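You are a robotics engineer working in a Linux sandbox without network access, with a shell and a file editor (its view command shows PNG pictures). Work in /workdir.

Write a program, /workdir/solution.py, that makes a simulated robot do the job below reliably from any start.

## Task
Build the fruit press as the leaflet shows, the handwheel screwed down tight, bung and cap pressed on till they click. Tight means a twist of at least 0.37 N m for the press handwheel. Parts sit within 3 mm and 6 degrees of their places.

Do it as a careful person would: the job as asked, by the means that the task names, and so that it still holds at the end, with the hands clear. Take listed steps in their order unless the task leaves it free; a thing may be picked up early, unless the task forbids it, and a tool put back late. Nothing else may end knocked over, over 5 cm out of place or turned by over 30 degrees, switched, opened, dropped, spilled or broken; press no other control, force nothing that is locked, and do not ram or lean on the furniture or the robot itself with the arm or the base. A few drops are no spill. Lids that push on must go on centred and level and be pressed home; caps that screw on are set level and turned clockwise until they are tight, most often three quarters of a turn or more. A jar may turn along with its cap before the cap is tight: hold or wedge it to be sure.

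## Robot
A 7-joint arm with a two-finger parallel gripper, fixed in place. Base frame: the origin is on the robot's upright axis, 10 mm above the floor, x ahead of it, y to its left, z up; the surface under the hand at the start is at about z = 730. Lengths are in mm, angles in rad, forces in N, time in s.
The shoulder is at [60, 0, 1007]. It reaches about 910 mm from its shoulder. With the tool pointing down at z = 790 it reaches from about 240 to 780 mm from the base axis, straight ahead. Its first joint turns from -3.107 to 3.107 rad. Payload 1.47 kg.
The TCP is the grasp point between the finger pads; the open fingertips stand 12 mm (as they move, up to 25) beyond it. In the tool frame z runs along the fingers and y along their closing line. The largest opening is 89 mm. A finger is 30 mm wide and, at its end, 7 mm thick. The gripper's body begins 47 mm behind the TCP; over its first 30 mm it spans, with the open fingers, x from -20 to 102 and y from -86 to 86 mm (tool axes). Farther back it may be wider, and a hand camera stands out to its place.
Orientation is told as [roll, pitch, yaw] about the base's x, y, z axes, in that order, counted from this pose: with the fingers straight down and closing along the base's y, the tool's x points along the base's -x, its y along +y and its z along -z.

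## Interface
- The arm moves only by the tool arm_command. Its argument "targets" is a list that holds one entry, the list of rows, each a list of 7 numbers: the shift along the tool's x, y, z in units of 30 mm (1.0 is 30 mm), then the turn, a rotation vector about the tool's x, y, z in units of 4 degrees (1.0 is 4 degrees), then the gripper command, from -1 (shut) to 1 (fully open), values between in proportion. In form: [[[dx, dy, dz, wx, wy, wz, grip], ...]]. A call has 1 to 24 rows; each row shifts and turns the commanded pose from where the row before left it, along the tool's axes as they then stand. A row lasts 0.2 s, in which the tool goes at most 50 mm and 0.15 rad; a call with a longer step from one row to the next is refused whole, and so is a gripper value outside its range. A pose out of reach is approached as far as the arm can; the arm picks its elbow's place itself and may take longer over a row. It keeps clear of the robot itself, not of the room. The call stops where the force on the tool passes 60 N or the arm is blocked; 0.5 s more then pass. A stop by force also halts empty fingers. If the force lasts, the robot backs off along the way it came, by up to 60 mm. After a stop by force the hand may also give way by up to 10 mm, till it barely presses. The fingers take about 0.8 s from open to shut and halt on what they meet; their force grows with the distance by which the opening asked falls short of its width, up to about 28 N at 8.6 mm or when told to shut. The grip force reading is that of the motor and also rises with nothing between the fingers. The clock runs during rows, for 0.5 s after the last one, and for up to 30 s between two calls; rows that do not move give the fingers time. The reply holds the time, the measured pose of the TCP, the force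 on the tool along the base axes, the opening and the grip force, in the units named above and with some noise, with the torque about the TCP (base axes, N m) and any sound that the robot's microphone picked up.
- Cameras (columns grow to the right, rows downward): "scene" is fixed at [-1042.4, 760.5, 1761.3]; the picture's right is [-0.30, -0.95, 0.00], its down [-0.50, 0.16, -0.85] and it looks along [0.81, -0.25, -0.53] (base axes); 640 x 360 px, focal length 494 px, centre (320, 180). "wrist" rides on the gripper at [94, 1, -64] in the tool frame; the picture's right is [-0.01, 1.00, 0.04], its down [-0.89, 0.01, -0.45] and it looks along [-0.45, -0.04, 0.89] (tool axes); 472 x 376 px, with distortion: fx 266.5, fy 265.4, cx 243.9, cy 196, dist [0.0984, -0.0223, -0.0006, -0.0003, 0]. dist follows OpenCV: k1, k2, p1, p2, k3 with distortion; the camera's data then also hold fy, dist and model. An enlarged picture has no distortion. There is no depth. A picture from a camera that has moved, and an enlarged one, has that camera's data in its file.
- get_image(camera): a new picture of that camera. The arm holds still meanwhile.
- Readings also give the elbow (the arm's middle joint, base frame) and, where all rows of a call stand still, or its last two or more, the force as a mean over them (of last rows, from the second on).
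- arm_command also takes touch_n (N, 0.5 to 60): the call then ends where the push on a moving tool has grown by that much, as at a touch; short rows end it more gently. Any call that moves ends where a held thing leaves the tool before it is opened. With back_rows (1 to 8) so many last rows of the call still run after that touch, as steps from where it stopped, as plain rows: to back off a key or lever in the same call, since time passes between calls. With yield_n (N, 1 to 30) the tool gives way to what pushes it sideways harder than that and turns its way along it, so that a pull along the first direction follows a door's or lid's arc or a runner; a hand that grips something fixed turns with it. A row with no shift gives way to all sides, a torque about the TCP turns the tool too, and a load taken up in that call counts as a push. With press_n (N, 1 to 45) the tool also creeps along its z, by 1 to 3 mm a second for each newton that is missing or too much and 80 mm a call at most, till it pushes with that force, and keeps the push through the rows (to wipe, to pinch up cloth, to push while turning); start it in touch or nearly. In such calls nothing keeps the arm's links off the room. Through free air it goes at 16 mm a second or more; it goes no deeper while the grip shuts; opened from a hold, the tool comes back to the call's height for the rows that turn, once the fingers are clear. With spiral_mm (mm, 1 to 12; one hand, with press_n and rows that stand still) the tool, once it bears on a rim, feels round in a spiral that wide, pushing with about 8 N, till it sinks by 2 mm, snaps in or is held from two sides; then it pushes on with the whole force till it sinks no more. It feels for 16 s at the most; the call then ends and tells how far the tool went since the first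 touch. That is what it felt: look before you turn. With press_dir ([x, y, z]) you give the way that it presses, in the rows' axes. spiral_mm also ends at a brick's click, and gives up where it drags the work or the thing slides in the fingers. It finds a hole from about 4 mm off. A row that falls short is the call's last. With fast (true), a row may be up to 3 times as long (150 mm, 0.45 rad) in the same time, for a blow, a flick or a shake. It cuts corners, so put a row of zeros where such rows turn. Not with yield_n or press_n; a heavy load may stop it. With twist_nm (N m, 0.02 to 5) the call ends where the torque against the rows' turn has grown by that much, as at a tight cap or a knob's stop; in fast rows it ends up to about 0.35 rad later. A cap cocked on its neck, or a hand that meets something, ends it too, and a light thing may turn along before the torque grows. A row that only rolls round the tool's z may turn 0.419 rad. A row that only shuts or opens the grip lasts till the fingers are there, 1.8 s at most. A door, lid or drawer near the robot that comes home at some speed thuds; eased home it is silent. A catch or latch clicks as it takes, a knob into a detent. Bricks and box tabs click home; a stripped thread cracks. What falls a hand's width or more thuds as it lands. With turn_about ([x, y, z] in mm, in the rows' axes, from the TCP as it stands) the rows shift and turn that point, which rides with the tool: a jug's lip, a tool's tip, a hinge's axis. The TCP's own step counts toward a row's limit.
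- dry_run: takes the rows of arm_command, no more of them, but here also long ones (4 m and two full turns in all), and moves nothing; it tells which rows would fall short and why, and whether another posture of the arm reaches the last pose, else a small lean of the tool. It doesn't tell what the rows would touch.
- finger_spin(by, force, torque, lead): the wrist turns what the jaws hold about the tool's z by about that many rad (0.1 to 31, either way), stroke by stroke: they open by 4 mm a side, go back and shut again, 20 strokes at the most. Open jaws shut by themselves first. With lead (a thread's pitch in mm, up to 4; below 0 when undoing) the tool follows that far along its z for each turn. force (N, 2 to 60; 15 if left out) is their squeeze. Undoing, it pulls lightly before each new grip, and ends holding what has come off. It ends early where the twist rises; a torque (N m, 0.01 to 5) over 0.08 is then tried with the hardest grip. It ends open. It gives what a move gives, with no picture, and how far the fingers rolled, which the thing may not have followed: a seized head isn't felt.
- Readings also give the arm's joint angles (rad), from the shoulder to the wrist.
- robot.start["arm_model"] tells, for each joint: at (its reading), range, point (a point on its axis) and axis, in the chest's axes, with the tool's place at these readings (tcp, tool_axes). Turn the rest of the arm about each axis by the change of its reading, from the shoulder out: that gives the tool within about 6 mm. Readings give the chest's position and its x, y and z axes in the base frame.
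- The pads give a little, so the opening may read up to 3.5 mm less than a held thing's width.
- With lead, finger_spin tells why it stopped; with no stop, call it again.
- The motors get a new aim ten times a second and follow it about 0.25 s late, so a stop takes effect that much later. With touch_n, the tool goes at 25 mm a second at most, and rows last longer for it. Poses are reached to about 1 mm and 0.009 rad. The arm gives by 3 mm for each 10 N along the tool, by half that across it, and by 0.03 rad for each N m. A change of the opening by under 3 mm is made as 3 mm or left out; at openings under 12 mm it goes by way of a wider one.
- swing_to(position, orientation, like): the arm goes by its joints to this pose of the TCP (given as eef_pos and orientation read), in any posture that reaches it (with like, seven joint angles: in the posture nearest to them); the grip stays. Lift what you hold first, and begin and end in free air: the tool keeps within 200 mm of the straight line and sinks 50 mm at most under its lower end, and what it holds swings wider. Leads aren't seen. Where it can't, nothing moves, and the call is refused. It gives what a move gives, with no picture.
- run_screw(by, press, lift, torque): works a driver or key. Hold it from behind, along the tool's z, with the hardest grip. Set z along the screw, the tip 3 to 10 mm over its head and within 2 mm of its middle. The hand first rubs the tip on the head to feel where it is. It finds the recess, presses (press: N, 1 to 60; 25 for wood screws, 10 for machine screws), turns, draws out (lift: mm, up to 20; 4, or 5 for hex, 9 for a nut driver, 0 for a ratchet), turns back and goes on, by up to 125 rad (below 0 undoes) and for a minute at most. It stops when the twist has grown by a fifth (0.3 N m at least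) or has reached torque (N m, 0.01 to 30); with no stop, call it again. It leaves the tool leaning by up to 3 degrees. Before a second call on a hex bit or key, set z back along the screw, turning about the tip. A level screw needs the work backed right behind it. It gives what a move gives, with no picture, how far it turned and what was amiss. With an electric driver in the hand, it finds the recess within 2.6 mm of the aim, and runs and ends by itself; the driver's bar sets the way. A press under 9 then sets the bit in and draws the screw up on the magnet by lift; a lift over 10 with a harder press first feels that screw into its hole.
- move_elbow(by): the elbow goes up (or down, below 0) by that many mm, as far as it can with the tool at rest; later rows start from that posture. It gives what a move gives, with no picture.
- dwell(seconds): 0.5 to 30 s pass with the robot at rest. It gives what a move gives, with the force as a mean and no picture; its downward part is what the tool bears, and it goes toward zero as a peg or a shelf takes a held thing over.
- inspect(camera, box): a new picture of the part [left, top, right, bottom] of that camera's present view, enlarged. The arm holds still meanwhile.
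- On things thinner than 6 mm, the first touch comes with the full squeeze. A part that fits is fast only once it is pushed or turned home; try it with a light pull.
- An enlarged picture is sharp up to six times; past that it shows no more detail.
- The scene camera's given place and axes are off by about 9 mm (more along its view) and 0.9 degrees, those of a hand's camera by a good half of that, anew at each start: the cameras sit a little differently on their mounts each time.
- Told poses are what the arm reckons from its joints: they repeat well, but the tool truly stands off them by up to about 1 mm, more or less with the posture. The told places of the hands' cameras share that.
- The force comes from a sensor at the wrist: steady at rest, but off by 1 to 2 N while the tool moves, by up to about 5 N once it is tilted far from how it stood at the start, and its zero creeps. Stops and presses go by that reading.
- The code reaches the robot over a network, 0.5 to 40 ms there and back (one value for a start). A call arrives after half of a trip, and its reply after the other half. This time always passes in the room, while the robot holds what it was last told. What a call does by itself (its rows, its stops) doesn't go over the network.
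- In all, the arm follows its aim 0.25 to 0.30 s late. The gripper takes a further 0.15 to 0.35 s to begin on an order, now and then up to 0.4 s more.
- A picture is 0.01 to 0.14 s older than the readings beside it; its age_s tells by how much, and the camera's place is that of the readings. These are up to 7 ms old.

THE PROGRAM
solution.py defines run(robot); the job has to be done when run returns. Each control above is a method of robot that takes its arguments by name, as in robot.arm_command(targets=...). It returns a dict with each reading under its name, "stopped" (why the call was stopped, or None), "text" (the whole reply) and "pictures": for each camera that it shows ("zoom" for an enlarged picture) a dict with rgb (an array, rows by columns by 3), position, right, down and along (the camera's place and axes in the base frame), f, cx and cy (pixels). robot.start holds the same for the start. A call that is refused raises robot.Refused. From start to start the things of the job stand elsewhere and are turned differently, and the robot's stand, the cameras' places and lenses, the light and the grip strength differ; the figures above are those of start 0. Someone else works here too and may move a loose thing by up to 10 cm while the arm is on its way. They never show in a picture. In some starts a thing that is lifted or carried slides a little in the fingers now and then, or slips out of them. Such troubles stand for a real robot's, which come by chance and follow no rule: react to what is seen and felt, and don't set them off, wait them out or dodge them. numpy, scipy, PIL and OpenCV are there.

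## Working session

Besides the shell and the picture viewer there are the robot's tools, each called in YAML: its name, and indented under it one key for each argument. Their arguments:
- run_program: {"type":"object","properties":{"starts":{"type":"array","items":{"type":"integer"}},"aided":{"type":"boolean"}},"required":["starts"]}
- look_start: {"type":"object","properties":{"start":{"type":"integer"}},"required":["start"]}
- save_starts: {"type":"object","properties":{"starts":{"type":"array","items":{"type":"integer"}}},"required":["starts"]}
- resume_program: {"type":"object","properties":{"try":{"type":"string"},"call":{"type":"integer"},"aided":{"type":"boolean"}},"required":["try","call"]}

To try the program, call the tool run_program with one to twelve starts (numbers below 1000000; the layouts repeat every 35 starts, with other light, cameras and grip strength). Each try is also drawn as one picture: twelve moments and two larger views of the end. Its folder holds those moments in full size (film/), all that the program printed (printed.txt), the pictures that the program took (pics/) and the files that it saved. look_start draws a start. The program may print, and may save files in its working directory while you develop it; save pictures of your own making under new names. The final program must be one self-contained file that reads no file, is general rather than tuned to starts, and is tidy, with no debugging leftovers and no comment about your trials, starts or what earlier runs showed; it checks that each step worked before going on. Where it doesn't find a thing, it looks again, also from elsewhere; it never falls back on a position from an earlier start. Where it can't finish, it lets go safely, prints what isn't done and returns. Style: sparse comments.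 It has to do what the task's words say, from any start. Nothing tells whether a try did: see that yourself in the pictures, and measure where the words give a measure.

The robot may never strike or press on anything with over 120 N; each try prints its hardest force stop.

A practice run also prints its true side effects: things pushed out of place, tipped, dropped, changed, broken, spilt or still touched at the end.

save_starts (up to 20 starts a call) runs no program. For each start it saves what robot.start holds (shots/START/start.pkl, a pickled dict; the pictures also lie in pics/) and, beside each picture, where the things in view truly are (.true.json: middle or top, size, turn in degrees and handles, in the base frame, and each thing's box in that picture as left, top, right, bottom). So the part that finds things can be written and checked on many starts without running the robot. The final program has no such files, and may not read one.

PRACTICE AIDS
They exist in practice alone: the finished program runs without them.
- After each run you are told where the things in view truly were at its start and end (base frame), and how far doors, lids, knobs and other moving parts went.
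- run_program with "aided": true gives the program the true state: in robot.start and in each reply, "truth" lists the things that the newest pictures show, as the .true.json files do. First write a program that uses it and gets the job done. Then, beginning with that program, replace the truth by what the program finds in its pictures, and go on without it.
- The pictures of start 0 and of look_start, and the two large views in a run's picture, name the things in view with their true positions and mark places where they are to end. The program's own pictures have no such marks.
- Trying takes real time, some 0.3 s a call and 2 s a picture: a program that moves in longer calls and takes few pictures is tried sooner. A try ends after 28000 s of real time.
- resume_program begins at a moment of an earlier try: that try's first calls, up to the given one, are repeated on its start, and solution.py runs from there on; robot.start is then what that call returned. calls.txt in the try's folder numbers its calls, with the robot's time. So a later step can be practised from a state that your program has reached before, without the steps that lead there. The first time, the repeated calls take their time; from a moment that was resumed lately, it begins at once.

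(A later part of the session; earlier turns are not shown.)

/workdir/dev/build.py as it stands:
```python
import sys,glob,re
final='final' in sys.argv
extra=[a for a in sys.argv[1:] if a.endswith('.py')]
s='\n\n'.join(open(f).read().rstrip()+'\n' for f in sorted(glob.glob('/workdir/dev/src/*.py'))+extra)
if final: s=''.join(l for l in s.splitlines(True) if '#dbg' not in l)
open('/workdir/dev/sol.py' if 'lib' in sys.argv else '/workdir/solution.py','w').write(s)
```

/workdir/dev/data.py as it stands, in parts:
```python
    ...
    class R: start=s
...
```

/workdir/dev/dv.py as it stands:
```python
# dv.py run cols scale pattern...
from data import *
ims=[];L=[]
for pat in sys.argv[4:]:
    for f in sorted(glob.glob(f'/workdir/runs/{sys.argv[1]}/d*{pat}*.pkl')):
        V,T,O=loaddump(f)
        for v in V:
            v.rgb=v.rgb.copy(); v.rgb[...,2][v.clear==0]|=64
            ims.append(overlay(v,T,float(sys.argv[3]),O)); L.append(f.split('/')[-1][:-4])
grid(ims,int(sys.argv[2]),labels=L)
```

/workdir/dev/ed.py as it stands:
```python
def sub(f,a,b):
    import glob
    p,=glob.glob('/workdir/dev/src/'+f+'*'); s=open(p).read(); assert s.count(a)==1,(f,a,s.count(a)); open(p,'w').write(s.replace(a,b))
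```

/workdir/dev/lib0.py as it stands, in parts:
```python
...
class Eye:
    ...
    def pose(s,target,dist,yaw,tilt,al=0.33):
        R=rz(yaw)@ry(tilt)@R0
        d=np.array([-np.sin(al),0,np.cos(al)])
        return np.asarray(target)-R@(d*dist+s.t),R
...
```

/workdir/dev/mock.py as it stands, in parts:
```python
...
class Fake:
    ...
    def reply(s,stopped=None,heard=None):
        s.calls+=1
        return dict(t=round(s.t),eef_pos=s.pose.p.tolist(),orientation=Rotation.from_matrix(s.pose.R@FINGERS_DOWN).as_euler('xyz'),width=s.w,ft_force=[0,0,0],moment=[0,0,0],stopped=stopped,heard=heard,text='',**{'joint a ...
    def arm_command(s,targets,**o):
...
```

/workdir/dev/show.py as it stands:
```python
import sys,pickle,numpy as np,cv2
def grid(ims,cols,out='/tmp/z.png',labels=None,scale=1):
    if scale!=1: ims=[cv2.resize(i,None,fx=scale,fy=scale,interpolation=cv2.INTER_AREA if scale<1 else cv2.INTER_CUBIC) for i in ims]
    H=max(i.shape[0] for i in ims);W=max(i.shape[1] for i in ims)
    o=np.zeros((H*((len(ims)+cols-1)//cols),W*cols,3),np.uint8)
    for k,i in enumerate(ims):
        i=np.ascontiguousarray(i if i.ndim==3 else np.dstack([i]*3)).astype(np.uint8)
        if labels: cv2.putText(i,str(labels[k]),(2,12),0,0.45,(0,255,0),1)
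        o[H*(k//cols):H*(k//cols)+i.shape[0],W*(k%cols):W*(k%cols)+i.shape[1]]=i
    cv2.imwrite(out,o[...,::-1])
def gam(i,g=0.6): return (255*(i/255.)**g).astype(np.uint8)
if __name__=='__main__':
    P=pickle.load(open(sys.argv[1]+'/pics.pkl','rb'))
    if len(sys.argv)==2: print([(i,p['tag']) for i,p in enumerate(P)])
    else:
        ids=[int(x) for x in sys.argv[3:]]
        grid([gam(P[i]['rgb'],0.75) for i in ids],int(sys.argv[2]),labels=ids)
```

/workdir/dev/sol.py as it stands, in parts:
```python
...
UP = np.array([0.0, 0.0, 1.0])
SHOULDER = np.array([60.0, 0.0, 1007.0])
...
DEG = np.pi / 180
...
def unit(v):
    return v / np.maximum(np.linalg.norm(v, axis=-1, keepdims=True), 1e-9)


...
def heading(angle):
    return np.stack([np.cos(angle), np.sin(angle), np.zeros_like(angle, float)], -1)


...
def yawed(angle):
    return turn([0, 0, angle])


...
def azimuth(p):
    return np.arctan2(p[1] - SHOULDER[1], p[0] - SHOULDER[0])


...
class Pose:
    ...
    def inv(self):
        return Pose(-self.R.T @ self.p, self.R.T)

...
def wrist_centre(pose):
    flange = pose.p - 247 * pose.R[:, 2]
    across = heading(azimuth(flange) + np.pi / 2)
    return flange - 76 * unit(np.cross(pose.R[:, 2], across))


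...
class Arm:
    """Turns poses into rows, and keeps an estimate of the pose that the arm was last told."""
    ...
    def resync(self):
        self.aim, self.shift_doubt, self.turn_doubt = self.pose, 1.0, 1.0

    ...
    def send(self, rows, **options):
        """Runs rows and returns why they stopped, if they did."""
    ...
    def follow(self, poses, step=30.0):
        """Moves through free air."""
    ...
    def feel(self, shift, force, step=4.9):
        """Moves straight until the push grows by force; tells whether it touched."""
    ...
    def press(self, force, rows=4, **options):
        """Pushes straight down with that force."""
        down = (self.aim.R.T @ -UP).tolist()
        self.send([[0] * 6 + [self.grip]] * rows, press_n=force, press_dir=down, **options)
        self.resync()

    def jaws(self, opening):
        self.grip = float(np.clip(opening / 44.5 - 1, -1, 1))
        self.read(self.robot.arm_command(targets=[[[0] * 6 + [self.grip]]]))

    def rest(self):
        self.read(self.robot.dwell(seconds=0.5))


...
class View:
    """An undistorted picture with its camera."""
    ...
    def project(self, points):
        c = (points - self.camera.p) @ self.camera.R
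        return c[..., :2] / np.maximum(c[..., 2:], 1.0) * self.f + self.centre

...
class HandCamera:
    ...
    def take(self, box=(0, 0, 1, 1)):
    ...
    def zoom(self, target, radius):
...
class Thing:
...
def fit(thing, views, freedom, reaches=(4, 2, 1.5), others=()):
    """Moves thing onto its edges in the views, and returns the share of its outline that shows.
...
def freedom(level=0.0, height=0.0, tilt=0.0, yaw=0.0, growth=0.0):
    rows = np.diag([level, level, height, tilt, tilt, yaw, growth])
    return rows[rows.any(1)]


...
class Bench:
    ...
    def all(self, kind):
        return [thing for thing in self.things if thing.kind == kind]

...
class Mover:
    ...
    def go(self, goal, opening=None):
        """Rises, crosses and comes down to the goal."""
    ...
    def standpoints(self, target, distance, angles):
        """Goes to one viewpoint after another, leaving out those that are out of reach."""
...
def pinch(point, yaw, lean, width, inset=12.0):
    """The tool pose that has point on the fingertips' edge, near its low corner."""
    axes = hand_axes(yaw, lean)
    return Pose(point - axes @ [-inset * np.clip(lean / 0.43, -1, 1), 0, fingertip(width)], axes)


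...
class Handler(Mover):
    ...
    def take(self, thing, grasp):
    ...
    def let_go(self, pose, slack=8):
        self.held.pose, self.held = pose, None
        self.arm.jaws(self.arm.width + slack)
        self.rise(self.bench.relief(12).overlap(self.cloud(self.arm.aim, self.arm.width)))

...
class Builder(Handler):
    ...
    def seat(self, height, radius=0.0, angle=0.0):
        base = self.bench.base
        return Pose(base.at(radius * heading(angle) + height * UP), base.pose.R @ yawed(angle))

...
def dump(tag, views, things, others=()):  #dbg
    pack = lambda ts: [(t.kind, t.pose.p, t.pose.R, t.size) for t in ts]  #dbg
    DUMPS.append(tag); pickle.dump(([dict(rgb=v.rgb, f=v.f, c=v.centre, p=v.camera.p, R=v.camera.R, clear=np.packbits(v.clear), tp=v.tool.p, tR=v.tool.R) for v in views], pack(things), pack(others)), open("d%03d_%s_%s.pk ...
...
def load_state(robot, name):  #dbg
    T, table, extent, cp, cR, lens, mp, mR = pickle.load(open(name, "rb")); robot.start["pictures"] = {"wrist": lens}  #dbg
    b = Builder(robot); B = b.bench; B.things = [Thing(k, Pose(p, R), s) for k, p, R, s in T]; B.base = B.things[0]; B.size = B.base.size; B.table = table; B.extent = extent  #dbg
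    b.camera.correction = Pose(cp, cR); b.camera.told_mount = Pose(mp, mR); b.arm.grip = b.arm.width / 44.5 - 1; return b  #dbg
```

View /tmp/z.png

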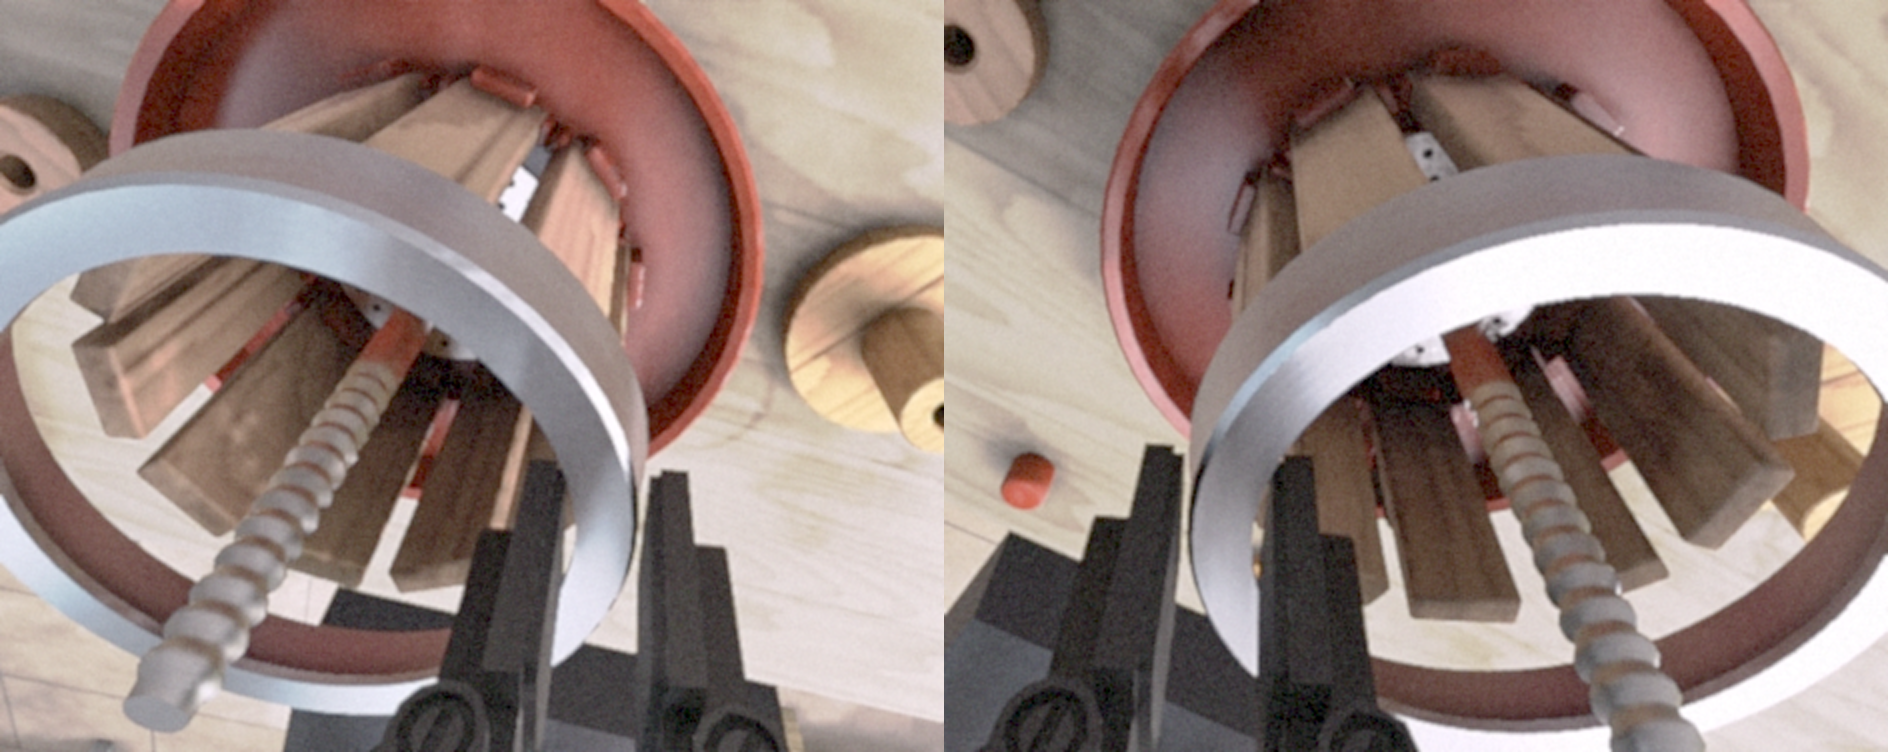

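```bash
cd /workdir && cat > dev/e13.py <<'E'
def run(robot):
    b=load_state(robot,'/workdir/runs/027_start13/hoop.pkl'); a=b.arm; a.grip=-1; B=b.bench
    a.rest(); f0=a.force.copy(); m0=np.array(a.reply['moment']); Y=a.pose.R
    print('axis in tool',a.pose.inv()@b.seat(123).p, B.size)
    def say():
        a.rest(); print('%.1f'%((a.pose@[0,0,25.5])[2]-b.seat(123).p[2]),(a.force-f0)@Y,(np.array(a.reply['moment'])-m0)@Y*1000)
    sc=robot.get_image(camera='scene')['pictures']['scene']; u=View(sc,Pose()).project(b.seat(110).p).astype(int)
    def pic(): robot.inspect(camera='scene',box=[int(x) for x in (u[0]-53,u[1]-30,u[0]+53,u[1]+30)]); b.camera.take()
    pic()
    for k in range(20):
        a.follow([a.aim+-1.0*UP]); say()
        if a.force[2]-f0[2]>12: break
    pic()
    for k in range(8):
        a.follow([a.aim+2.0*UP]); say()
    a.follow([a.aim+20.0*UP],5); say(); pic()
E
python3 dev/build.py dev/e13.py && python3 -c "import solution"
```

```text
(no output)
```

resume_program:
  try: "027_start13"
  call: 369

```text
start 13: the program ran to its end; ended at 517 s after 66 calls; force stops 0; side effects: press hoop is still touched; picture: runs/028_start13/film.png
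truly, at the start (base frame, mm): oak stave middle [378.0, 535.0, 787.0], turned -173.0 degrees; oak stave middle [383.0, 496.0, 787.0], turned -173.0 degrees; oak stave middle [387.0, 456.0, 787.0], turned -173.0 degrees; oak stave middle [392.0, 417.0, 787.0], turned -173.0 degrees; oak stave middle [396.0, 378.0, 787.0], turned -173.0 degrees; oak stave middle [438.0, 542.0, 787.0], turned -173.0 degrees; oak stave middle [442.0, 503.0, 787.0], turned -173.0 degrees; oak stave middle [447.0, 463.0, 787.0], turned -173.0 degrees; oak stave middle [451.0, 424.0, 787.0], turned -173.0 degrees; oak stave middle [456.0, 385.0, 787.0], turned -173.0 degrees; basket hoop middle [413.0, -104.0, 749.0], turned -37.0 degrees; drain grid middle [448.0, -242.0, 747.0], turned -27.0 degrees; pressing plate middle [624.0, 16.0, 768.0], turned -157.0 degrees; pressing block middle [547.0, -350.0, 749.0], turned 138.0 degrees; pressing block middle [308.0, 572.0, 749.0], turned -45.0 degrees; thrust ring middle [340.0, 163.0, 743.0], turned 10.0 degrees
truly, at the end (base frame, mm): oak stave middle [510.0, 200.0, 814.0], turned -111.0 degrees; oak stave middle [564.0, 233.0, 814.0], turned 177.0 degrees; oak stave middle [612.0, 194.0, 814.0], turned -76.0 degrees; oak stave middle [589.0, 135.0, 814.0], turned -147.0 degrees; oak stave middle [527.0, 139.0, 814.0], turned 141.0 degrees; oak stave middle [532.0, 225.0, 814.0], turned -146.0 degrees; oak stave middle [594.0, 222.0, 814.0], turned 141.0 degrees; oak stave middle [611.0, 160.0, 846.0], turned -111.0 degrees; oak stave middle [557.0, 127.0, 814.0], turned 177.0 degrees; oak stave middle [509.0, 166.0, 814.0], turned -75.0 degrees; basket hoop middle [561.0, 180.0, 888.0], turned 14.0 degrees; drain grid middle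 [560.0, 180.0, 779.0], turned 20.0 degrees; pressing plate middle [624.0, 16.0, 768.0], turned -157.0 degrees; pressing block middle [547.0, -350.0, 749.0], turned 138.0 degrees; pressing block middle [308.0, 572.0, 749.0], turned -45.0 degrees; thrust ring middle [340.0, 163.0, 743.0], turned 10.0 degrees
axis in tool [ -1.4 -57.8  42.9] 0.9385372158581846
16.8 [0. 0. 0.] [ 3.6 -9.3 -0. ]
15.7 [ 0.1  0.1 -0. ] [  4.9 -40.9  -0.3]
15.0 [-0.1  0.2  0.1] [18.7  7.1  0.4]
13.9 [-0.1  0.2  0.1] [15.3 16.6 -9.5]
12.6 [-0.1  0.2  0.2] [ 5.8 12.9  0.2]
12.1 [-0.1  0.2  0.1] [37.4 14.2  0.9]
10.6 [-0.2  0.1  0.1] [9.3 3.6 0.2]
9.9 [-0.5  0.3  0.1] [26.9 42.4 -9.1]
9.4 [-0.5  0.5 -0.7] [99.4 48.5 -7.6]
8.7 [-0.3  1.1 -2.3] [219.8  40.8   4.6]
8.0 [ 0.6  1.4 -2.2] [138.9  -0.7  22.6]
7.3 [ 0.6  1.7 -3.3] [203.2 -29.8  33.6]
5.3 [-0.7 -0.8 -1.8] [204.5  56.5 -55.6]
5.2 [-1.5 -0.2 -3.7] [165.4  73.7 -36.1]
4.8 [-1.7 -0.1 -5.1] [168.1  10.5 -36.7]
4.0 [-2.3 -0.6 -6. ] [238.7  -5.3 -55.5]
3.9 [-2.1 -0.7 -5.7] [232.9 -18.2 -55.8]
3.0 [-2.4 -0.9 -6.7] [238.2 -59.  -76.1]
1.9 [-2.6 -0.4 -6.9] [196.9 -64.  -56.9]
1.7 [-3.  -0.9 -7.8] [223.1 -75.4 -76.5]
1.5 [-1.5 -0.5 -4.5] [142.3  22.1 -37.1]
1.6 [ 0.  -1.7  0.5] [107.5 -55.3 -38.5]
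3.4 [ 0.  -0.8  0.5] [ 92.  -71.9 -19. ]
5.6 [-0.3 -0.4  0.4] [ 60.2  12.3 -28.7]
7.5 [-0.4 -0.7  0.4] [ 29.9 -20.6 -29.6]
10.3 [-0.3 -0.2  0.3] [ 67.1  -6.5 -18.8]
11.8 [-0.6 -0.7  0.7] [116.9 -51.7 -38.3]
13.6 [0.1 0.1 0.5] [  8.4 -50.3  -0.3]
34.1 [-0.3  0.2  0.5] [30.3 32.9  0.9]
```

```bash
cd /workdir && ls runs/028_start13/pics | tail -16 | tr '\n' ' '; cat > dev/pv.py <<'E'
# pv.py run last_n cols scale
import sys,glob,cv2
from show import *
F=sorted(glob.glob(f'/workdir/runs/{sys.argv[1]}/pics/*zoom.png'))[-int(sys.argv[2]):]
grid([gam(cv2.imread(f)[...,::-1],.8) for f in F],int(sys.argv[3]),labels=[f[-12:-9] for f in F],scale=float(sys.argv[4]))
E
python3 dev/pv.py 028_start13 4 2 1.2
```

```text
410_scene.json 410_scene.png 411_zoom.json 411_zoom.png 412_zoom.json 412_zoom.png 454_zoom.json 454_zoom.png 455_zoom.json 455_zoom.png 475_zoom.json 475_zoom.png 476_zoom.json 476_zoom.png 
```

View /tmp/z.png

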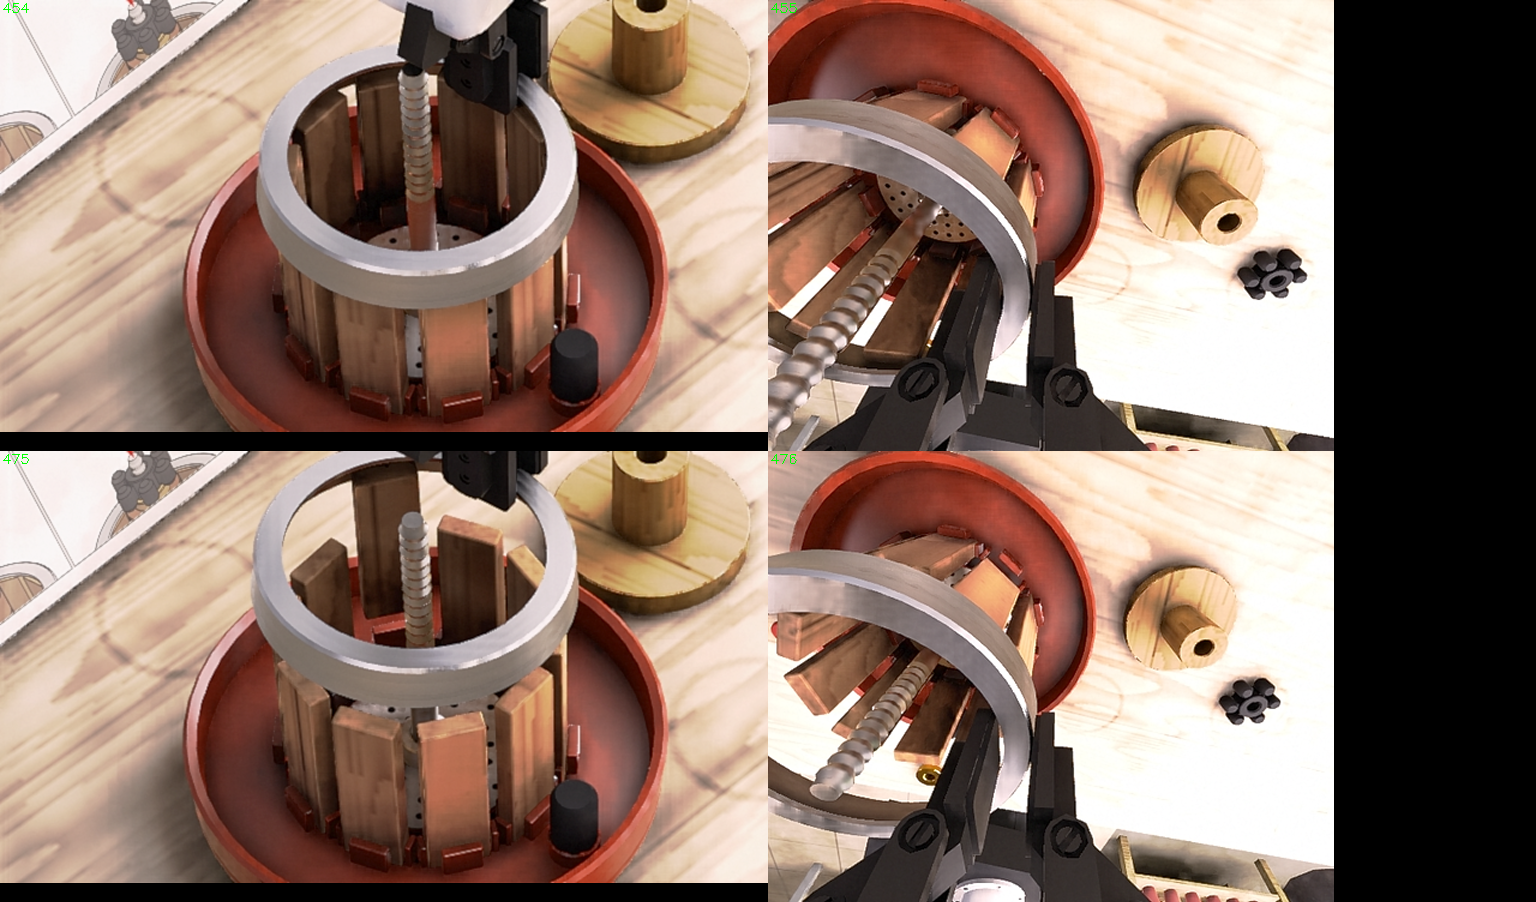

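```bash
cd /workdir && cat > dev/e13.py <<'E'
def run(robot):
    b=load_state(robot,'/workdir/runs/027_start13/hoop.pkl'); a=b.arm; a.grip=-1; B=b.bench
    top=a.aim+4*UP; c=b.seat(123).p
    a.follow([top])
    for d in np.arange(-24,25,1.5):
        p=Pose(c,yawed(d*DEG))@Pose(-c)@top
        a.follow([p]); 
        t=a.feel(-20*UP,1.5,1.0)
        print(d,t,'%.1f'%((a.pose@[0,0,25.5])[2]-c[2]),(a.pose.p-p.p)[:2])
        a.follow([p],6)
E
python3 dev/build.py dev/e13.py && python3 -c "import solution"
```

```text
(no output)
```

resume_program:
  try: "027_start13"
  call: 369

```text
start 13: the program ran to its end; ended at 609 s after 100 calls; force stops 0; side effects: press hoop is still touched; picture: runs/029_start13/film.png
truly, at the start (base frame, mm): oak stave middle [378.0, 535.0, 787.0], turned -173.0 degrees; oak stave middle [383.0, 496.0, 787.0], turned -173.0 degrees; oak stave middle [387.0, 456.0, 787.0], turned -173.0 degrees; oak stave middle [392.0, 417.0, 787.0], turned -173.0 degrees; oak stave middle [396.0, 378.0, 787.0], turned -173.0 degrees; oak stave middle [438.0, 542.0, 787.0], turned -173.0 degrees; oak stave middle [442.0, 503.0, 787.0], turned -173.0 degrees; oak stave middle [447.0, 463.0, 787.0], turned -173.0 degrees; oak stave middle [451.0, 424.0, 787.0], turned -173.0 degrees; oak stave middle [456.0, 385.0, 787.0], turned -173.0 degrees; basket hoop middle [413.0, -104.0, 749.0], turned -37.0 degrees; drain grid middle [448.0, -242.0, 747.0], turned -27.0 degrees; pressing plate middle [624.0, 16.0, 768.0], turned -157.0 degrees; pressing block middle [547.0, -350.0, 749.0], turned 138.0 degrees; pressing block middle [308.0, 572.0, 749.0], turned -45.0 degrees; thrust ring middle [340.0, 163.0, 743.0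], turned 10.0 degrees
truly, at the end (base frame, mm): oak stave middle [510.0, 195.0, 827.0], turned -104.0 degrees; oak stave middle [564.0, 233.0, 814.0], turned 177.0 degrees; oak stave middle [612.0, 193.0, 814.0], turned -76.0 degrees; oak stave middle [590.0, 135.0, 814.0], turned -147.0 degrees; oak stave middle [503.0, 123.0, 789.0], turned -113.0 degrees; oak stave middle [532.0, 225.0, 814.0], turned -145.0 degrees; oak stave middle [594.0, 222.0, 814.0], turned 141.0 degrees; oak stave middle [611.0, 161.0, 814.0], turned -111.0 degrees; oak stave middle [557.0, 126.0, 814.0], turned 177.0 degrees; oak stave middle [512.0, 167.0, 814.0], turned -75.0 degrees; basket hoop middle [562.0, 180.0, 873.0], turned 36.0 degrees; drain grid middle [560.0, 180.0, 779.0], turned 20.0 degrees; pressing plate middle [624.0, 16.0, 768.0], turned -157.0 degrees; pressing block middle [547.0, -350.0, 749.0], turned 138.0 degrees; pressing block middle [308.0, 572.0, 749.0], turned -45.0 degrees; thrust ring middle [340.0, 163.0, 743.0], turned 10.0 degrees
-24.0 True 9.8 [ 0.  -0.1]
-22.5 True 21.2 [-0.3  0.1]
-21.0 True 22.1 [0.  0.2]
-19.5 True 21.7 [-0.3  0. ]
-18.0 True 22.5 [ 0.5 -0.1]
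-16.5 True 9.4 [ 0.2 -0.3]
-15.0 True 8.6 [ 0.7 -0.2]
-13.5 True 8.6 [ 1.1 -0.2]
-12.0 True 8.8 [ 0.7 -0.2]
-10.5 True 8.2 [0.9 0.1]
-9.0 True 9.2 [ 0.7 -0.5]
-7.5 True 20.4 [ 0.7 -0.2]
-6.0 True 7.5 [ 0.5 -0.2]
-4.5 True 11.3 [ 1.1 -0.1]
-3.0 True 12.3 [ 1.3 -0.1]
-1.5 True 13.6 [0.6 0.4]
0.0 True 13.8 [0.8 0.5]
1.5 True 8.9 [ 1.2 -0.8]
3.0 True 9.2 [ 0.7 -0.3]
4.5 True 8.4 [ 1.6 -0. ]
6.0 True 9.4 [1.2 0.5]
7.5 True 10.8 [1.  0.6]
9.0 True 9.4 [ 1.3 -0.4]
10.5 True 20.4 [0.9 0.2]
12.0 True 22.2 [ 0.4 -0. ]
13.5 True 21.3 [ 0.3 -0.4]
15.0 True 8.8 [ 0.2 -0.3]
16.5 True 9.3 [ 0.1 -0.1]
18.0 True 8.7 [0.9 0.2]
19.5 True 20.8 [0.4 0.2]
21.0 True 21.0 [0.9 0.2]
22.5 True 21.4 [-0.1  0.2]
24.0 True 11.9 [0.5 0.3]
```

```bash
cd /workdir
python3 - <<'E'
import sys; sys.path.insert(0,'dev')
from ed import sub
sub('b_','''        """Pushes straight down with that force."""
        down = (self.aim.R.T @ -UP).tolist()
        self.send([[0] * 6 + [self.grip]] * rows, press_n=force, press_dir=down, **options)
        self.resync()
''','''        """Pushes straight down with that force, aiming inward by as much as the joints give outward."""
        across = heading(azimuth(self.pose.p) + np.pi / 2)
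        levers = np.cross(across, self.pose.p - [SHOULDER, self.reply["elbow"], wrist_centre(self.pose)])
        way = -unit(levers.T @ (levers[:, 2] / JOINT_STIFFNESS) + 0.3 * UP)
        self.send([[0] * 6 + [self.grip]] * rows, press_n=float(np.clip(-way[2] * force, 1, 45)),
                  press_dir=(way @ self.aim.R).tolist(), **options)
        self.resync()
''')
sub('a_','FINGERS_DOWN = np.diag','JOINT_STIFFNESS = np.array([1.5e6, 1.0e6, 0.8e6])\nFINGERS_DOWN = np.diag')
E
sed -i "s/'joint angles':\[0\]\*7/'joint angles':[0]*7,'elbow':[100,0,1290]/" dev/mock.py
cat > dev/e13.py <<'E'
def run(robot):
    b=load_state(robot,'/workdir/runs/027_start13/hoop.pkl'); a=b.arm; a.grip=-1; B=b.bench
    c=b.seat(123).p; hoop=B.all('hoop')[0]; b.held=hoop
    tip=lambda:(a.pose@[0,0,25.5])[2]-c[2]
    def peek():
        for _ in b.standpoints(c,230,[(0,0)]):
            v=b.camera.zoom(c,85); h=Thing('hoop',b.seat(106.7),B.size)
            s=fit(h,[v],freedom(level=2,height=3),(6,3,1.5),[]); print('hoop',s,h.pose.p-b.seat(106.7).p)
            dump('peek',[v],B.all('stave')+[h],B.things)
    t=a.feel(-(tip()-1.5)*UP,12,1.5); print(t,tip(),a.force)
    b.let_go(b.seat(110),5); peek()
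    f=a.pose.p
    a0=azimuth(c)
    for ang in (a0+np.pi/2,a0-np.pi/2,a0,a0+np.pi,a0+np.pi/2):
        p=pinch(c+60.5*B.size*heading(ang)+4*UP,a0,0,0)
        b.go(p+14*UP,0); a.feel(-18*UP,2,1.5); print('touch',tip())
        for F in (10,20,1): a.press(F); print('  ',F,'%.1f'%tip(),a.force@yawed(a0),(a.pose.p-p.p)@yawed(a0))
        a.follow([a.aim+14*UP])
    peek()
E
python3 dev/build.py dev/e13.py && python3 -c "import solution"
```

```text
(no output)
```

resume_program:
  try: "027_start13"
  call: 369

```text
start 13: the program ran to its end; ended at 534 s after 50 calls; force stops 0; side effects: none; picture: runs/030_start13/film.png
truly, at the start (base frame, mm): oak stave middle [378.0, 535.0, 787.0], turned -173.0 degrees; oak stave middle [383.0, 496.0, 787.0], turned -173.0 degrees; oak stave middle [387.0, 456.0, 787.0], turned -173.0 degrees; oak stave middle [392.0, 417.0, 787.0], turned -173.0 degrees; oak stave middle [396.0, 378.0, 787.0], turned -173.0 degrees; oak stave middle [438.0, 542.0, 787.0], turned -173.0 degrees; oak stave middle [442.0, 503.0, 787.0], turned -173.0 degrees; oak stave middle [447.0, 463.0, 787.0], turned -173.0 degrees; oak stave middle [451.0, 424.0, 787.0], turned -173.0 degrees; oak stave middle [456.0, 385.0, 787.0], turned -173.0 degrees; basket hoop middle [413.0, -104.0, 749.0], turned -37.0 degrees; drain grid middle [448.0, -242.0, 747.0], turned -27.0 degrees; pressing plate middle [624.0, 16.0, 768.0], turned -157.0 degrees; pressing block middle [547.0, -350.0, 749.0], turned 138.0 degrees; pressing block middle [308.0, 572.0, 749.0], turned -45.0 degrees; thrust ring middle [340.0, 163.0, 743.0], turned 10.0 degrees
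truly, at the end (base frame, mm): oak stave middle [517.0, 192.0, 818.0], turned -111.0 degrees; oak stave middle [564.0, 234.0, 814.0], turned 177.0 degrees; oak stave middle [612.0, 194.0, 814.0], turned -75.0 degrees; oak stave middle [588.0, 133.0, 814.0], turned -147.0 degrees; oak stave middle [528.0, 138.0, 814.0], turned 141.0 degrees; oak stave middle [531.0, 225.0, 814.0], turned -147.0 degrees; oak stave middle [594.0, 222.0, 814.0], turned 141.0 degrees; oak stave middle [604.0, 158.0, 816.0], turned -111.0 degrees; oak stave middle [557.0, 123.0, 814.0], turned 177.0 degrees; oak stave middle [511.0, 163.0, 815.0], turned -76.0 degrees; basket hoop middle [554.0, 156.0, 834.0], turned 19.0 degrees; drain grid middle [560.0, 180.0, 779.0], turned 20.0 degrees; pressing plate middle [624.0, 16.0, 768.0], turned -157.0 degrees; pressing block middle [308.0, 572.0, 749.0], turned -45.0 degrees; thrust ring middle [340.0, 163.0, 743.0], turned 10.0 degrees; press handwheel middle [585.0, -100.0, 748.0], turned -119.0 degrees
False 4.644008332720773 [-3.5 -0.4  5. ]
hoop 0.1983839944579798 [ 1.6  1.8 -3.9]
touch -0.16068347130669736
   10 -0.4 [-0.6  0.9  7.4] [ 0.6  0.  -4.4]
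   20 -0.6 [-1.8  0.8 17.2] [ 0.3  0.1 -4.6]
   1 -0.3 [-0.9  0.9  7.6] [ 0.9 -0.3 -4.3]
touch 0.03940577810578816
   10 0.0 [-0.6  0.7  8. ] [ 0.5  0.3 -4. ]
   20 0.0 [-1.   0.4 17.2] [ 0.3  0.4 -4. ]
   1 0.0 [0.1 0.4 6.9] [ 0.7  0.6 -4. ]
touch 15.439252779049184
   10 8.4 [2.  0.3 4.3] [-2.4  0.7  4.4]
   20 -0.3 [2.  1.2 7.2] [-4.7  0.6 -4.3]
   1 -0.2 [1.5 1.4 5.2] [-4.9  0.4 -4.2]
touch 1.5395970270698172
   10 1.1 [-0.1  1.4  8.4] [-0.1  0.4 -2.9]
   20 1.0 [-0.9  2.  17.2] [ 0.4  1.4 -3. ]
   1 1.3 [-0.3  1.6  6.9] [ 0.6  0.1 -2.7]
touch -0.16086197063509644
   10 -0.4 [-0.4  0.6  8.2] [ 0.  -0.4 -4.4]
   20 -0.4 [-1.   0.5 17.3] [-0.2 -0.3 -4.4]
   1 -0.3 [0.1 0.6 6.7] [ 0.1 -0.2 -4.3]
hoop 0.17466908014633556 [ 0.2 -0.6 -9. ]
```

```bash
cd /workdir && python3 dev/dv.py 030_start13 2 1.3 peek
```

```text
(no output)
```

View /tmp/z.png

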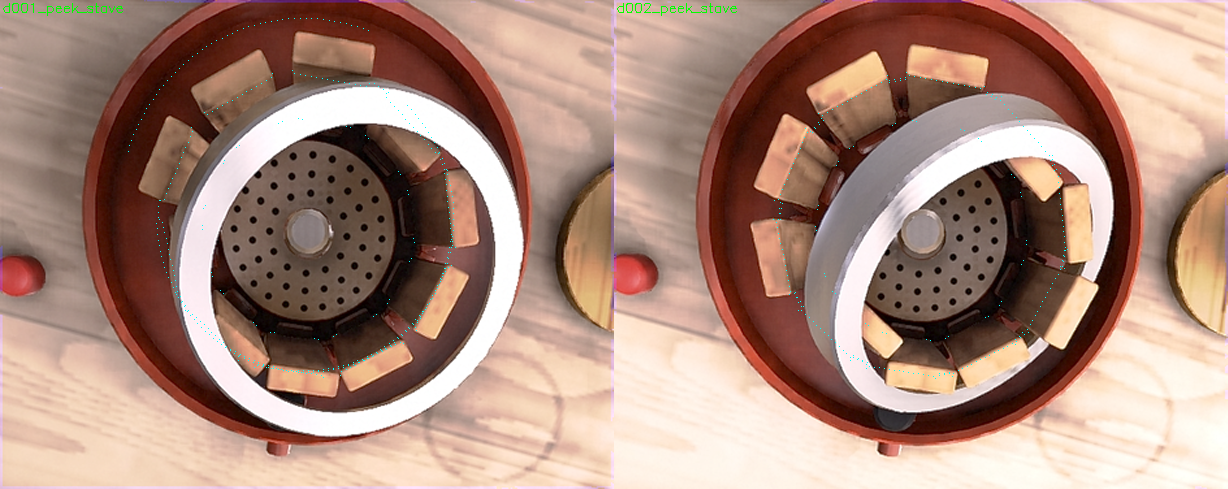

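```bash
cd /workdir && cat > dev/e13.py <<'E'
def run(robot):
    b=load_state(robot,'/workdir/runs/027_start13/hoop.pkl'); a=b.arm; a.grip=-1; B=b.bench
    c=b.seat(123).p; hoop=B.all('hoop')[0]; hoop.pose=b.seat(110)
    tip=lambda:(a.pose@[0,0,25.5])[2]-c[2]
    sc=robot.get_image(camera='scene')['pictures']['scene']; u=View(sc,Pose()).project(b.seat(110).p).astype(int)
    def pic(): robot.inspect(camera='scene',box=[int(x) for x in (u[0]-35,u[1]-30,u[0]+45,u[1]+30)]); print(a.width,a.pose.p,a.reply['ft_force'])
    def peek():
        for _ in b.standpoints(c,230,[(0,0)]):
            v=b.camera.zoom(c,85); h=Thing('hoop',b.seat(106.7),B.size)
            s=fit(h,[v],freedom(level=2,height=3),(6,3,1.5),[]); print('hoop',s,h.pose.p-b.seat(106.7).p)
            dump('peek',[v],B.all('stave')+[h],B.things)
    t=a.feel(-(tip()-1.5)*UP,12,1.5); print(t,tip(),a.force); pic()
    a.jaws(a.width+5); pic(); a.jaws(a.width+9); pic()
    a.follow([a.aim+10*UP],3); pic(); a.follow([a.aim+20*UP],8); pic()
    peek()
    a0=azimuth(c)
    for ang in (a0+np.pi/2,a0-np.pi/2,a0,a0+np.pi,a0+np.pi/2):
        p=pinch(c+60.5*B.size*heading(ang)+4*UP,a0,0,0)
        b.go(p+16*UP,0); a.feel(-20*UP,2,1.5); print('touch',tip())
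        for F in (10,20,1): a.press(F); print('  ',F,'%.1f'%tip(),a.reply['ft_force']@yawed(a0),(a.pose.p-p.p)@yawed(a0))
        a.follow([a.aim+14*UP]); pic()
    peek()
E
python3 dev/build.py dev/e13.py && python3 -c "import solution"
```

```text
(no output)
```

resume_program:
  try: "027_start13"
  call: 369

```text
start 13: the program ran to its end; ended at 537 s after 62 calls; force stops 0; side effects: none; picture: runs/031_start13/film.png
truly, at the start (base frame, mm): oak stave middle [378.0, 535.0, 787.0], turned -173.0 degrees; oak stave middle [383.0, 496.0, 787.0], turned -173.0 degrees; oak stave middle [387.0, 456.0, 787.0], turned -173.0 degrees; oak stave middle [392.0, 417.0, 787.0], turned -173.0 degrees; oak stave middle [396.0, 378.0, 787.0], turned -173.0 degrees; oak stave middle [438.0, 542.0, 787.0], turned -173.0 degrees; oak stave middle [442.0, 503.0, 787.0], turned -173.0 degrees; oak stave middle [447.0, 463.0, 787.0], turned -173.0 degrees; oak stave middle [451.0, 424.0, 787.0], turned -173.0 degrees; oak stave middle [456.0, 385.0, 787.0], turned -173.0 degrees; basket hoop middle [413.0, -104.0, 749.0], turned -37.0 degrees; drain grid middle [448.0, -242.0, 747.0], turned -27.0 degrees; pressing plate middle [624.0, 16.0, 768.0], turned -157.0 degrees; pressing block middle [547.0, -350.0, 749.0], turned 138.0 degrees; pressing block middle [308.0, 572.0, 749.0], turned -45.0 degrees; thrust ring middle [340.0, 163.0, 743.0], turned 10.0 degrees
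truly, at the end (base frame, mm): oak stave middle [510.0, 199.0, 814.0], turned -111.0 degrees; oak stave middle [564.0, 233.0, 814.0], turned 177.0 degrees; oak stave middle [612.0, 194.0, 814.0], turned -75.0 degrees; oak stave middle [588.0, 136.0, 814.0], turned -147.0 degrees; oak stave middle [527.0, 139.0, 814.0], turned 143.0 degrees; oak stave middle [531.0, 225.0, 814.0], turned -147.0 degrees; oak stave middle [594.0, 222.0, 814.0], turned 141.0 degrees; oak stave middle [608.0, 162.0, 814.0], turned -111.0 degrees; oak stave middle [558.0, 128.0, 814.0], turned 177.0 degrees; oak stave middle [509.0, 167.0, 814.0], turned -75.0 degrees; basket hoop middle [559.0, 183.0, 849.0], turned 15.0 degrees; drain grid middle [560.0, 180.0, 779.0], turned 20.0 degrees; pressing plate middle [624.0, 16.0, 768.0], turned -157.0 degrees; pressing block middle [308.0, 572.0, 749.0], turned -45.0 degrees; thrust ring middle [340.0, 163.0, 743.0], turned 10.0 degrees; press handwheel middle [585.0, -100.0, 748.0], turned -119.0 degrees
False 3.544008332720864 [-2.8 -0.2  4.4]
14.8 [580.7 126.9 883.9] [-2.8, -0.2, 4.4]
20.1 [580.4 127.2 883.7] [-1.3, 1.2, 0.2]
29.3 [580.6 126.9 883.9] [-0.7, 0.4, 0.4]
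29.3 [580.7 126.3 891.8] [-0.4, 0.4, 0.1]
29.3 [580.4 127.1 912.1] [-0.5, 0.3, 0.1]
hoop 0.30327942030574134 [-3.4  2.1  6.1]
touch 6.939252779049184
   10 2.0 [-1.2  0.6  6.7] [-1.7  0.  -2. ]
   20 1.9 [-1.4  1.1 19.2] [-2.1  0.5 -2.1]
   1 2.2 [-1.2  0.5  3.3] [-1.8 -0.1 -1.8]
0.0 [539.1 232.9 895.8] [-0.2, 0.5, 0.2]
touch 2.8391380293649036
   10 2.1 [-0.1 -0.2  9.3] [-0.1 -0.6 -1.9]
   20 1.9 [-0.6 -0.2 19.9] [-0.  -1.1 -2.1]
   1 2.2 [-0.2 -0.   3.4] [ 0.1 -0.3 -1.8]
0.0 [578.8 126.3 895.1] [-0.8, 0.6, 0.2]
touch 2.3391380293649036
   10 2.1 [ 0.8  1.2 10. ] [ 0.3  0.2 -1.9]
   20 2.0 [ 0.4  0.6 19.9] [ 0.3  0.3 -2. ]
   1 2.2 [0.1 1.4 3.2] [ 0.1  0.1 -1.8]
0.0 [613.  199.1 894.4] [-0.5, 0.7, 0.2]
touch 2.239138029364881
   10 1.9 [-0.8  0.3 10.9] [-0.2  0.3 -2.1]
   20 1.6 [-1.7  0.5 19.6] [-0.2  0.1 -2.4]
   1 2.1 [-0.7  0.7  2.9] [ 0.3 -0.1 -1.9]
0.0 [506.4 161.4 895. ] [-0.4, 0.7, 0.3]
touch 2.4391380293648126
   10 2.2 [-0.4  0.7 10.2] [-0.1 -0.  -1.8]
   20 2.1 [ 0.3  1.4 19.1] [-0.4  0.8 -1.9]
   1 2.2 [-0.7  0.7  2.5] [-0.   0.1 -1.8]
0.0 [540.1 233.2 894.9] [-0.2, 0.6, 0.0]
hoop 0.4264233201117659 [-1.3  4.   2.7]
```

```bash
cd /workdir && python3 dev/pv.py 031_start13 12 4 0.85
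```

```text
(no output)
```

View /tmp/z.png

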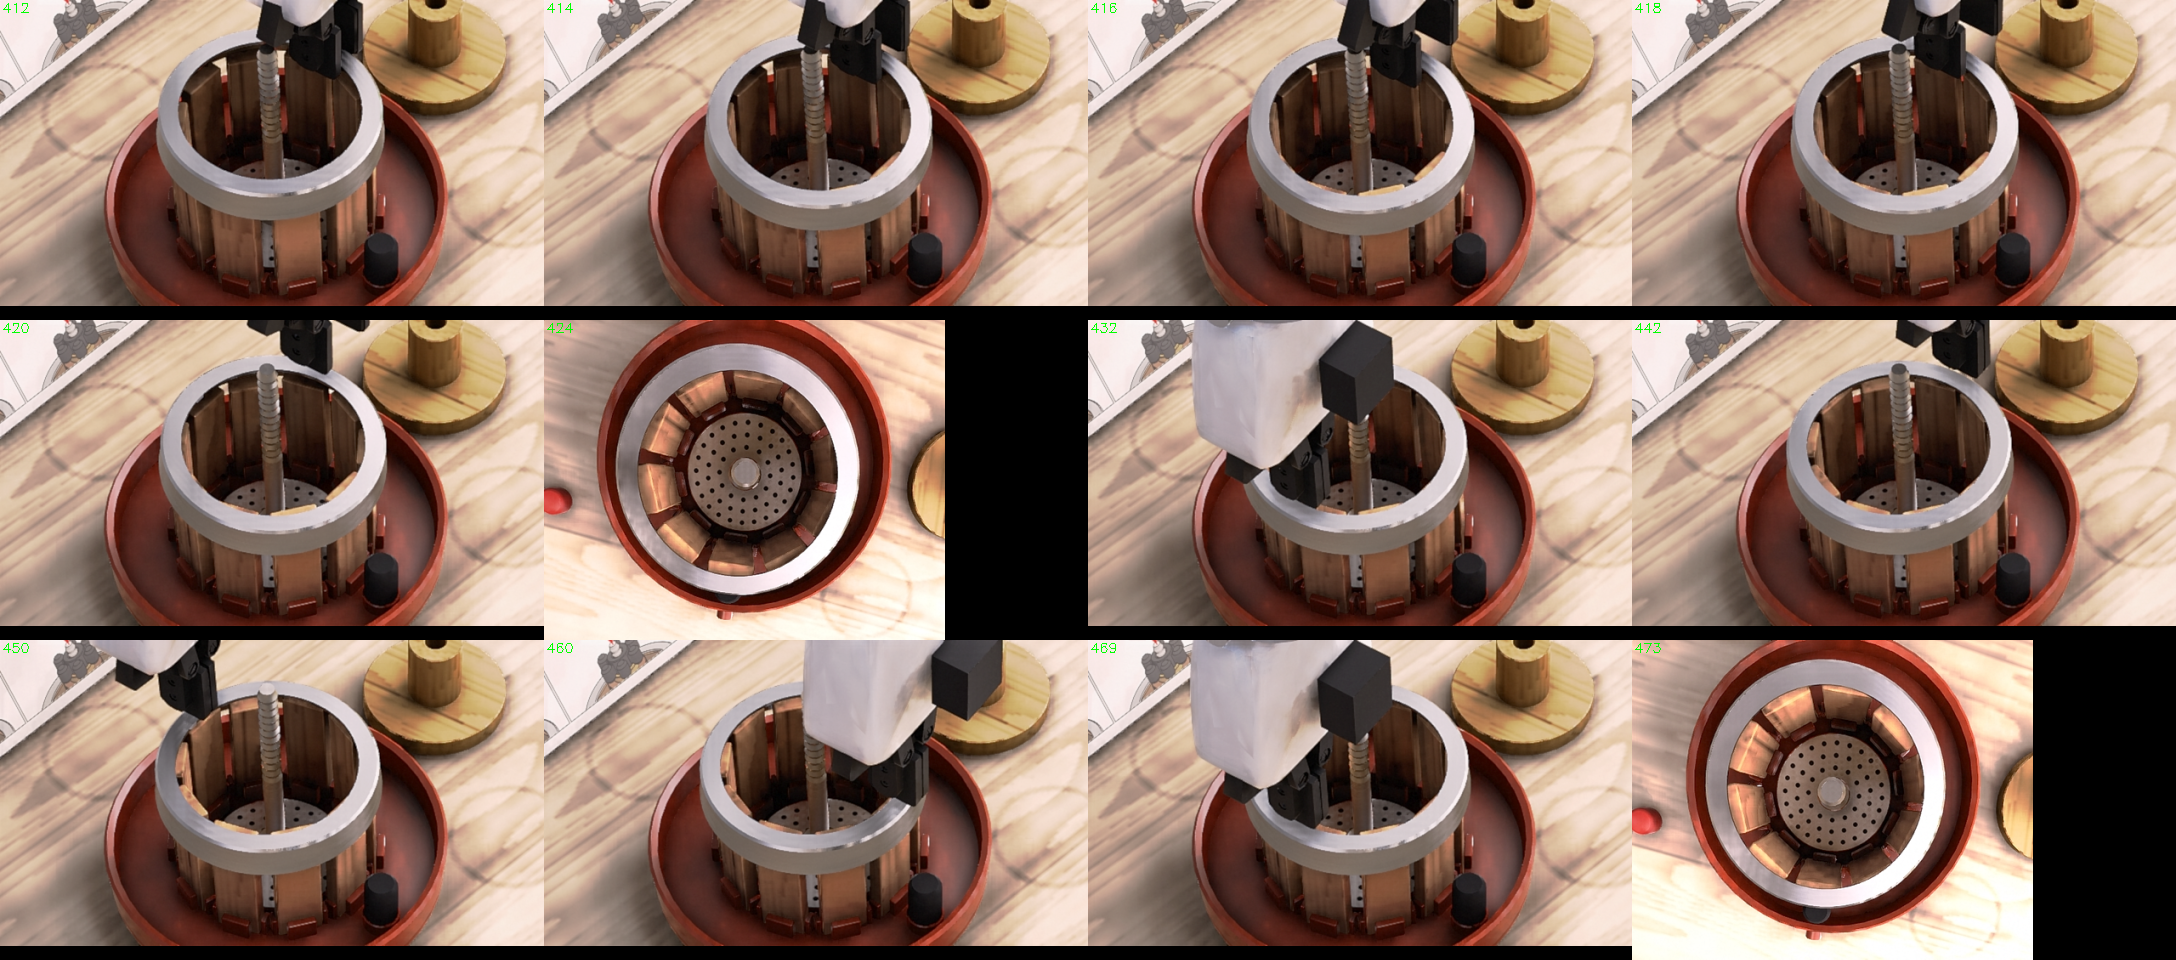

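```bash
cd /workdir && python3 dev/dv.py 031_start13 2 2 peek
```

```text
(no output)
```

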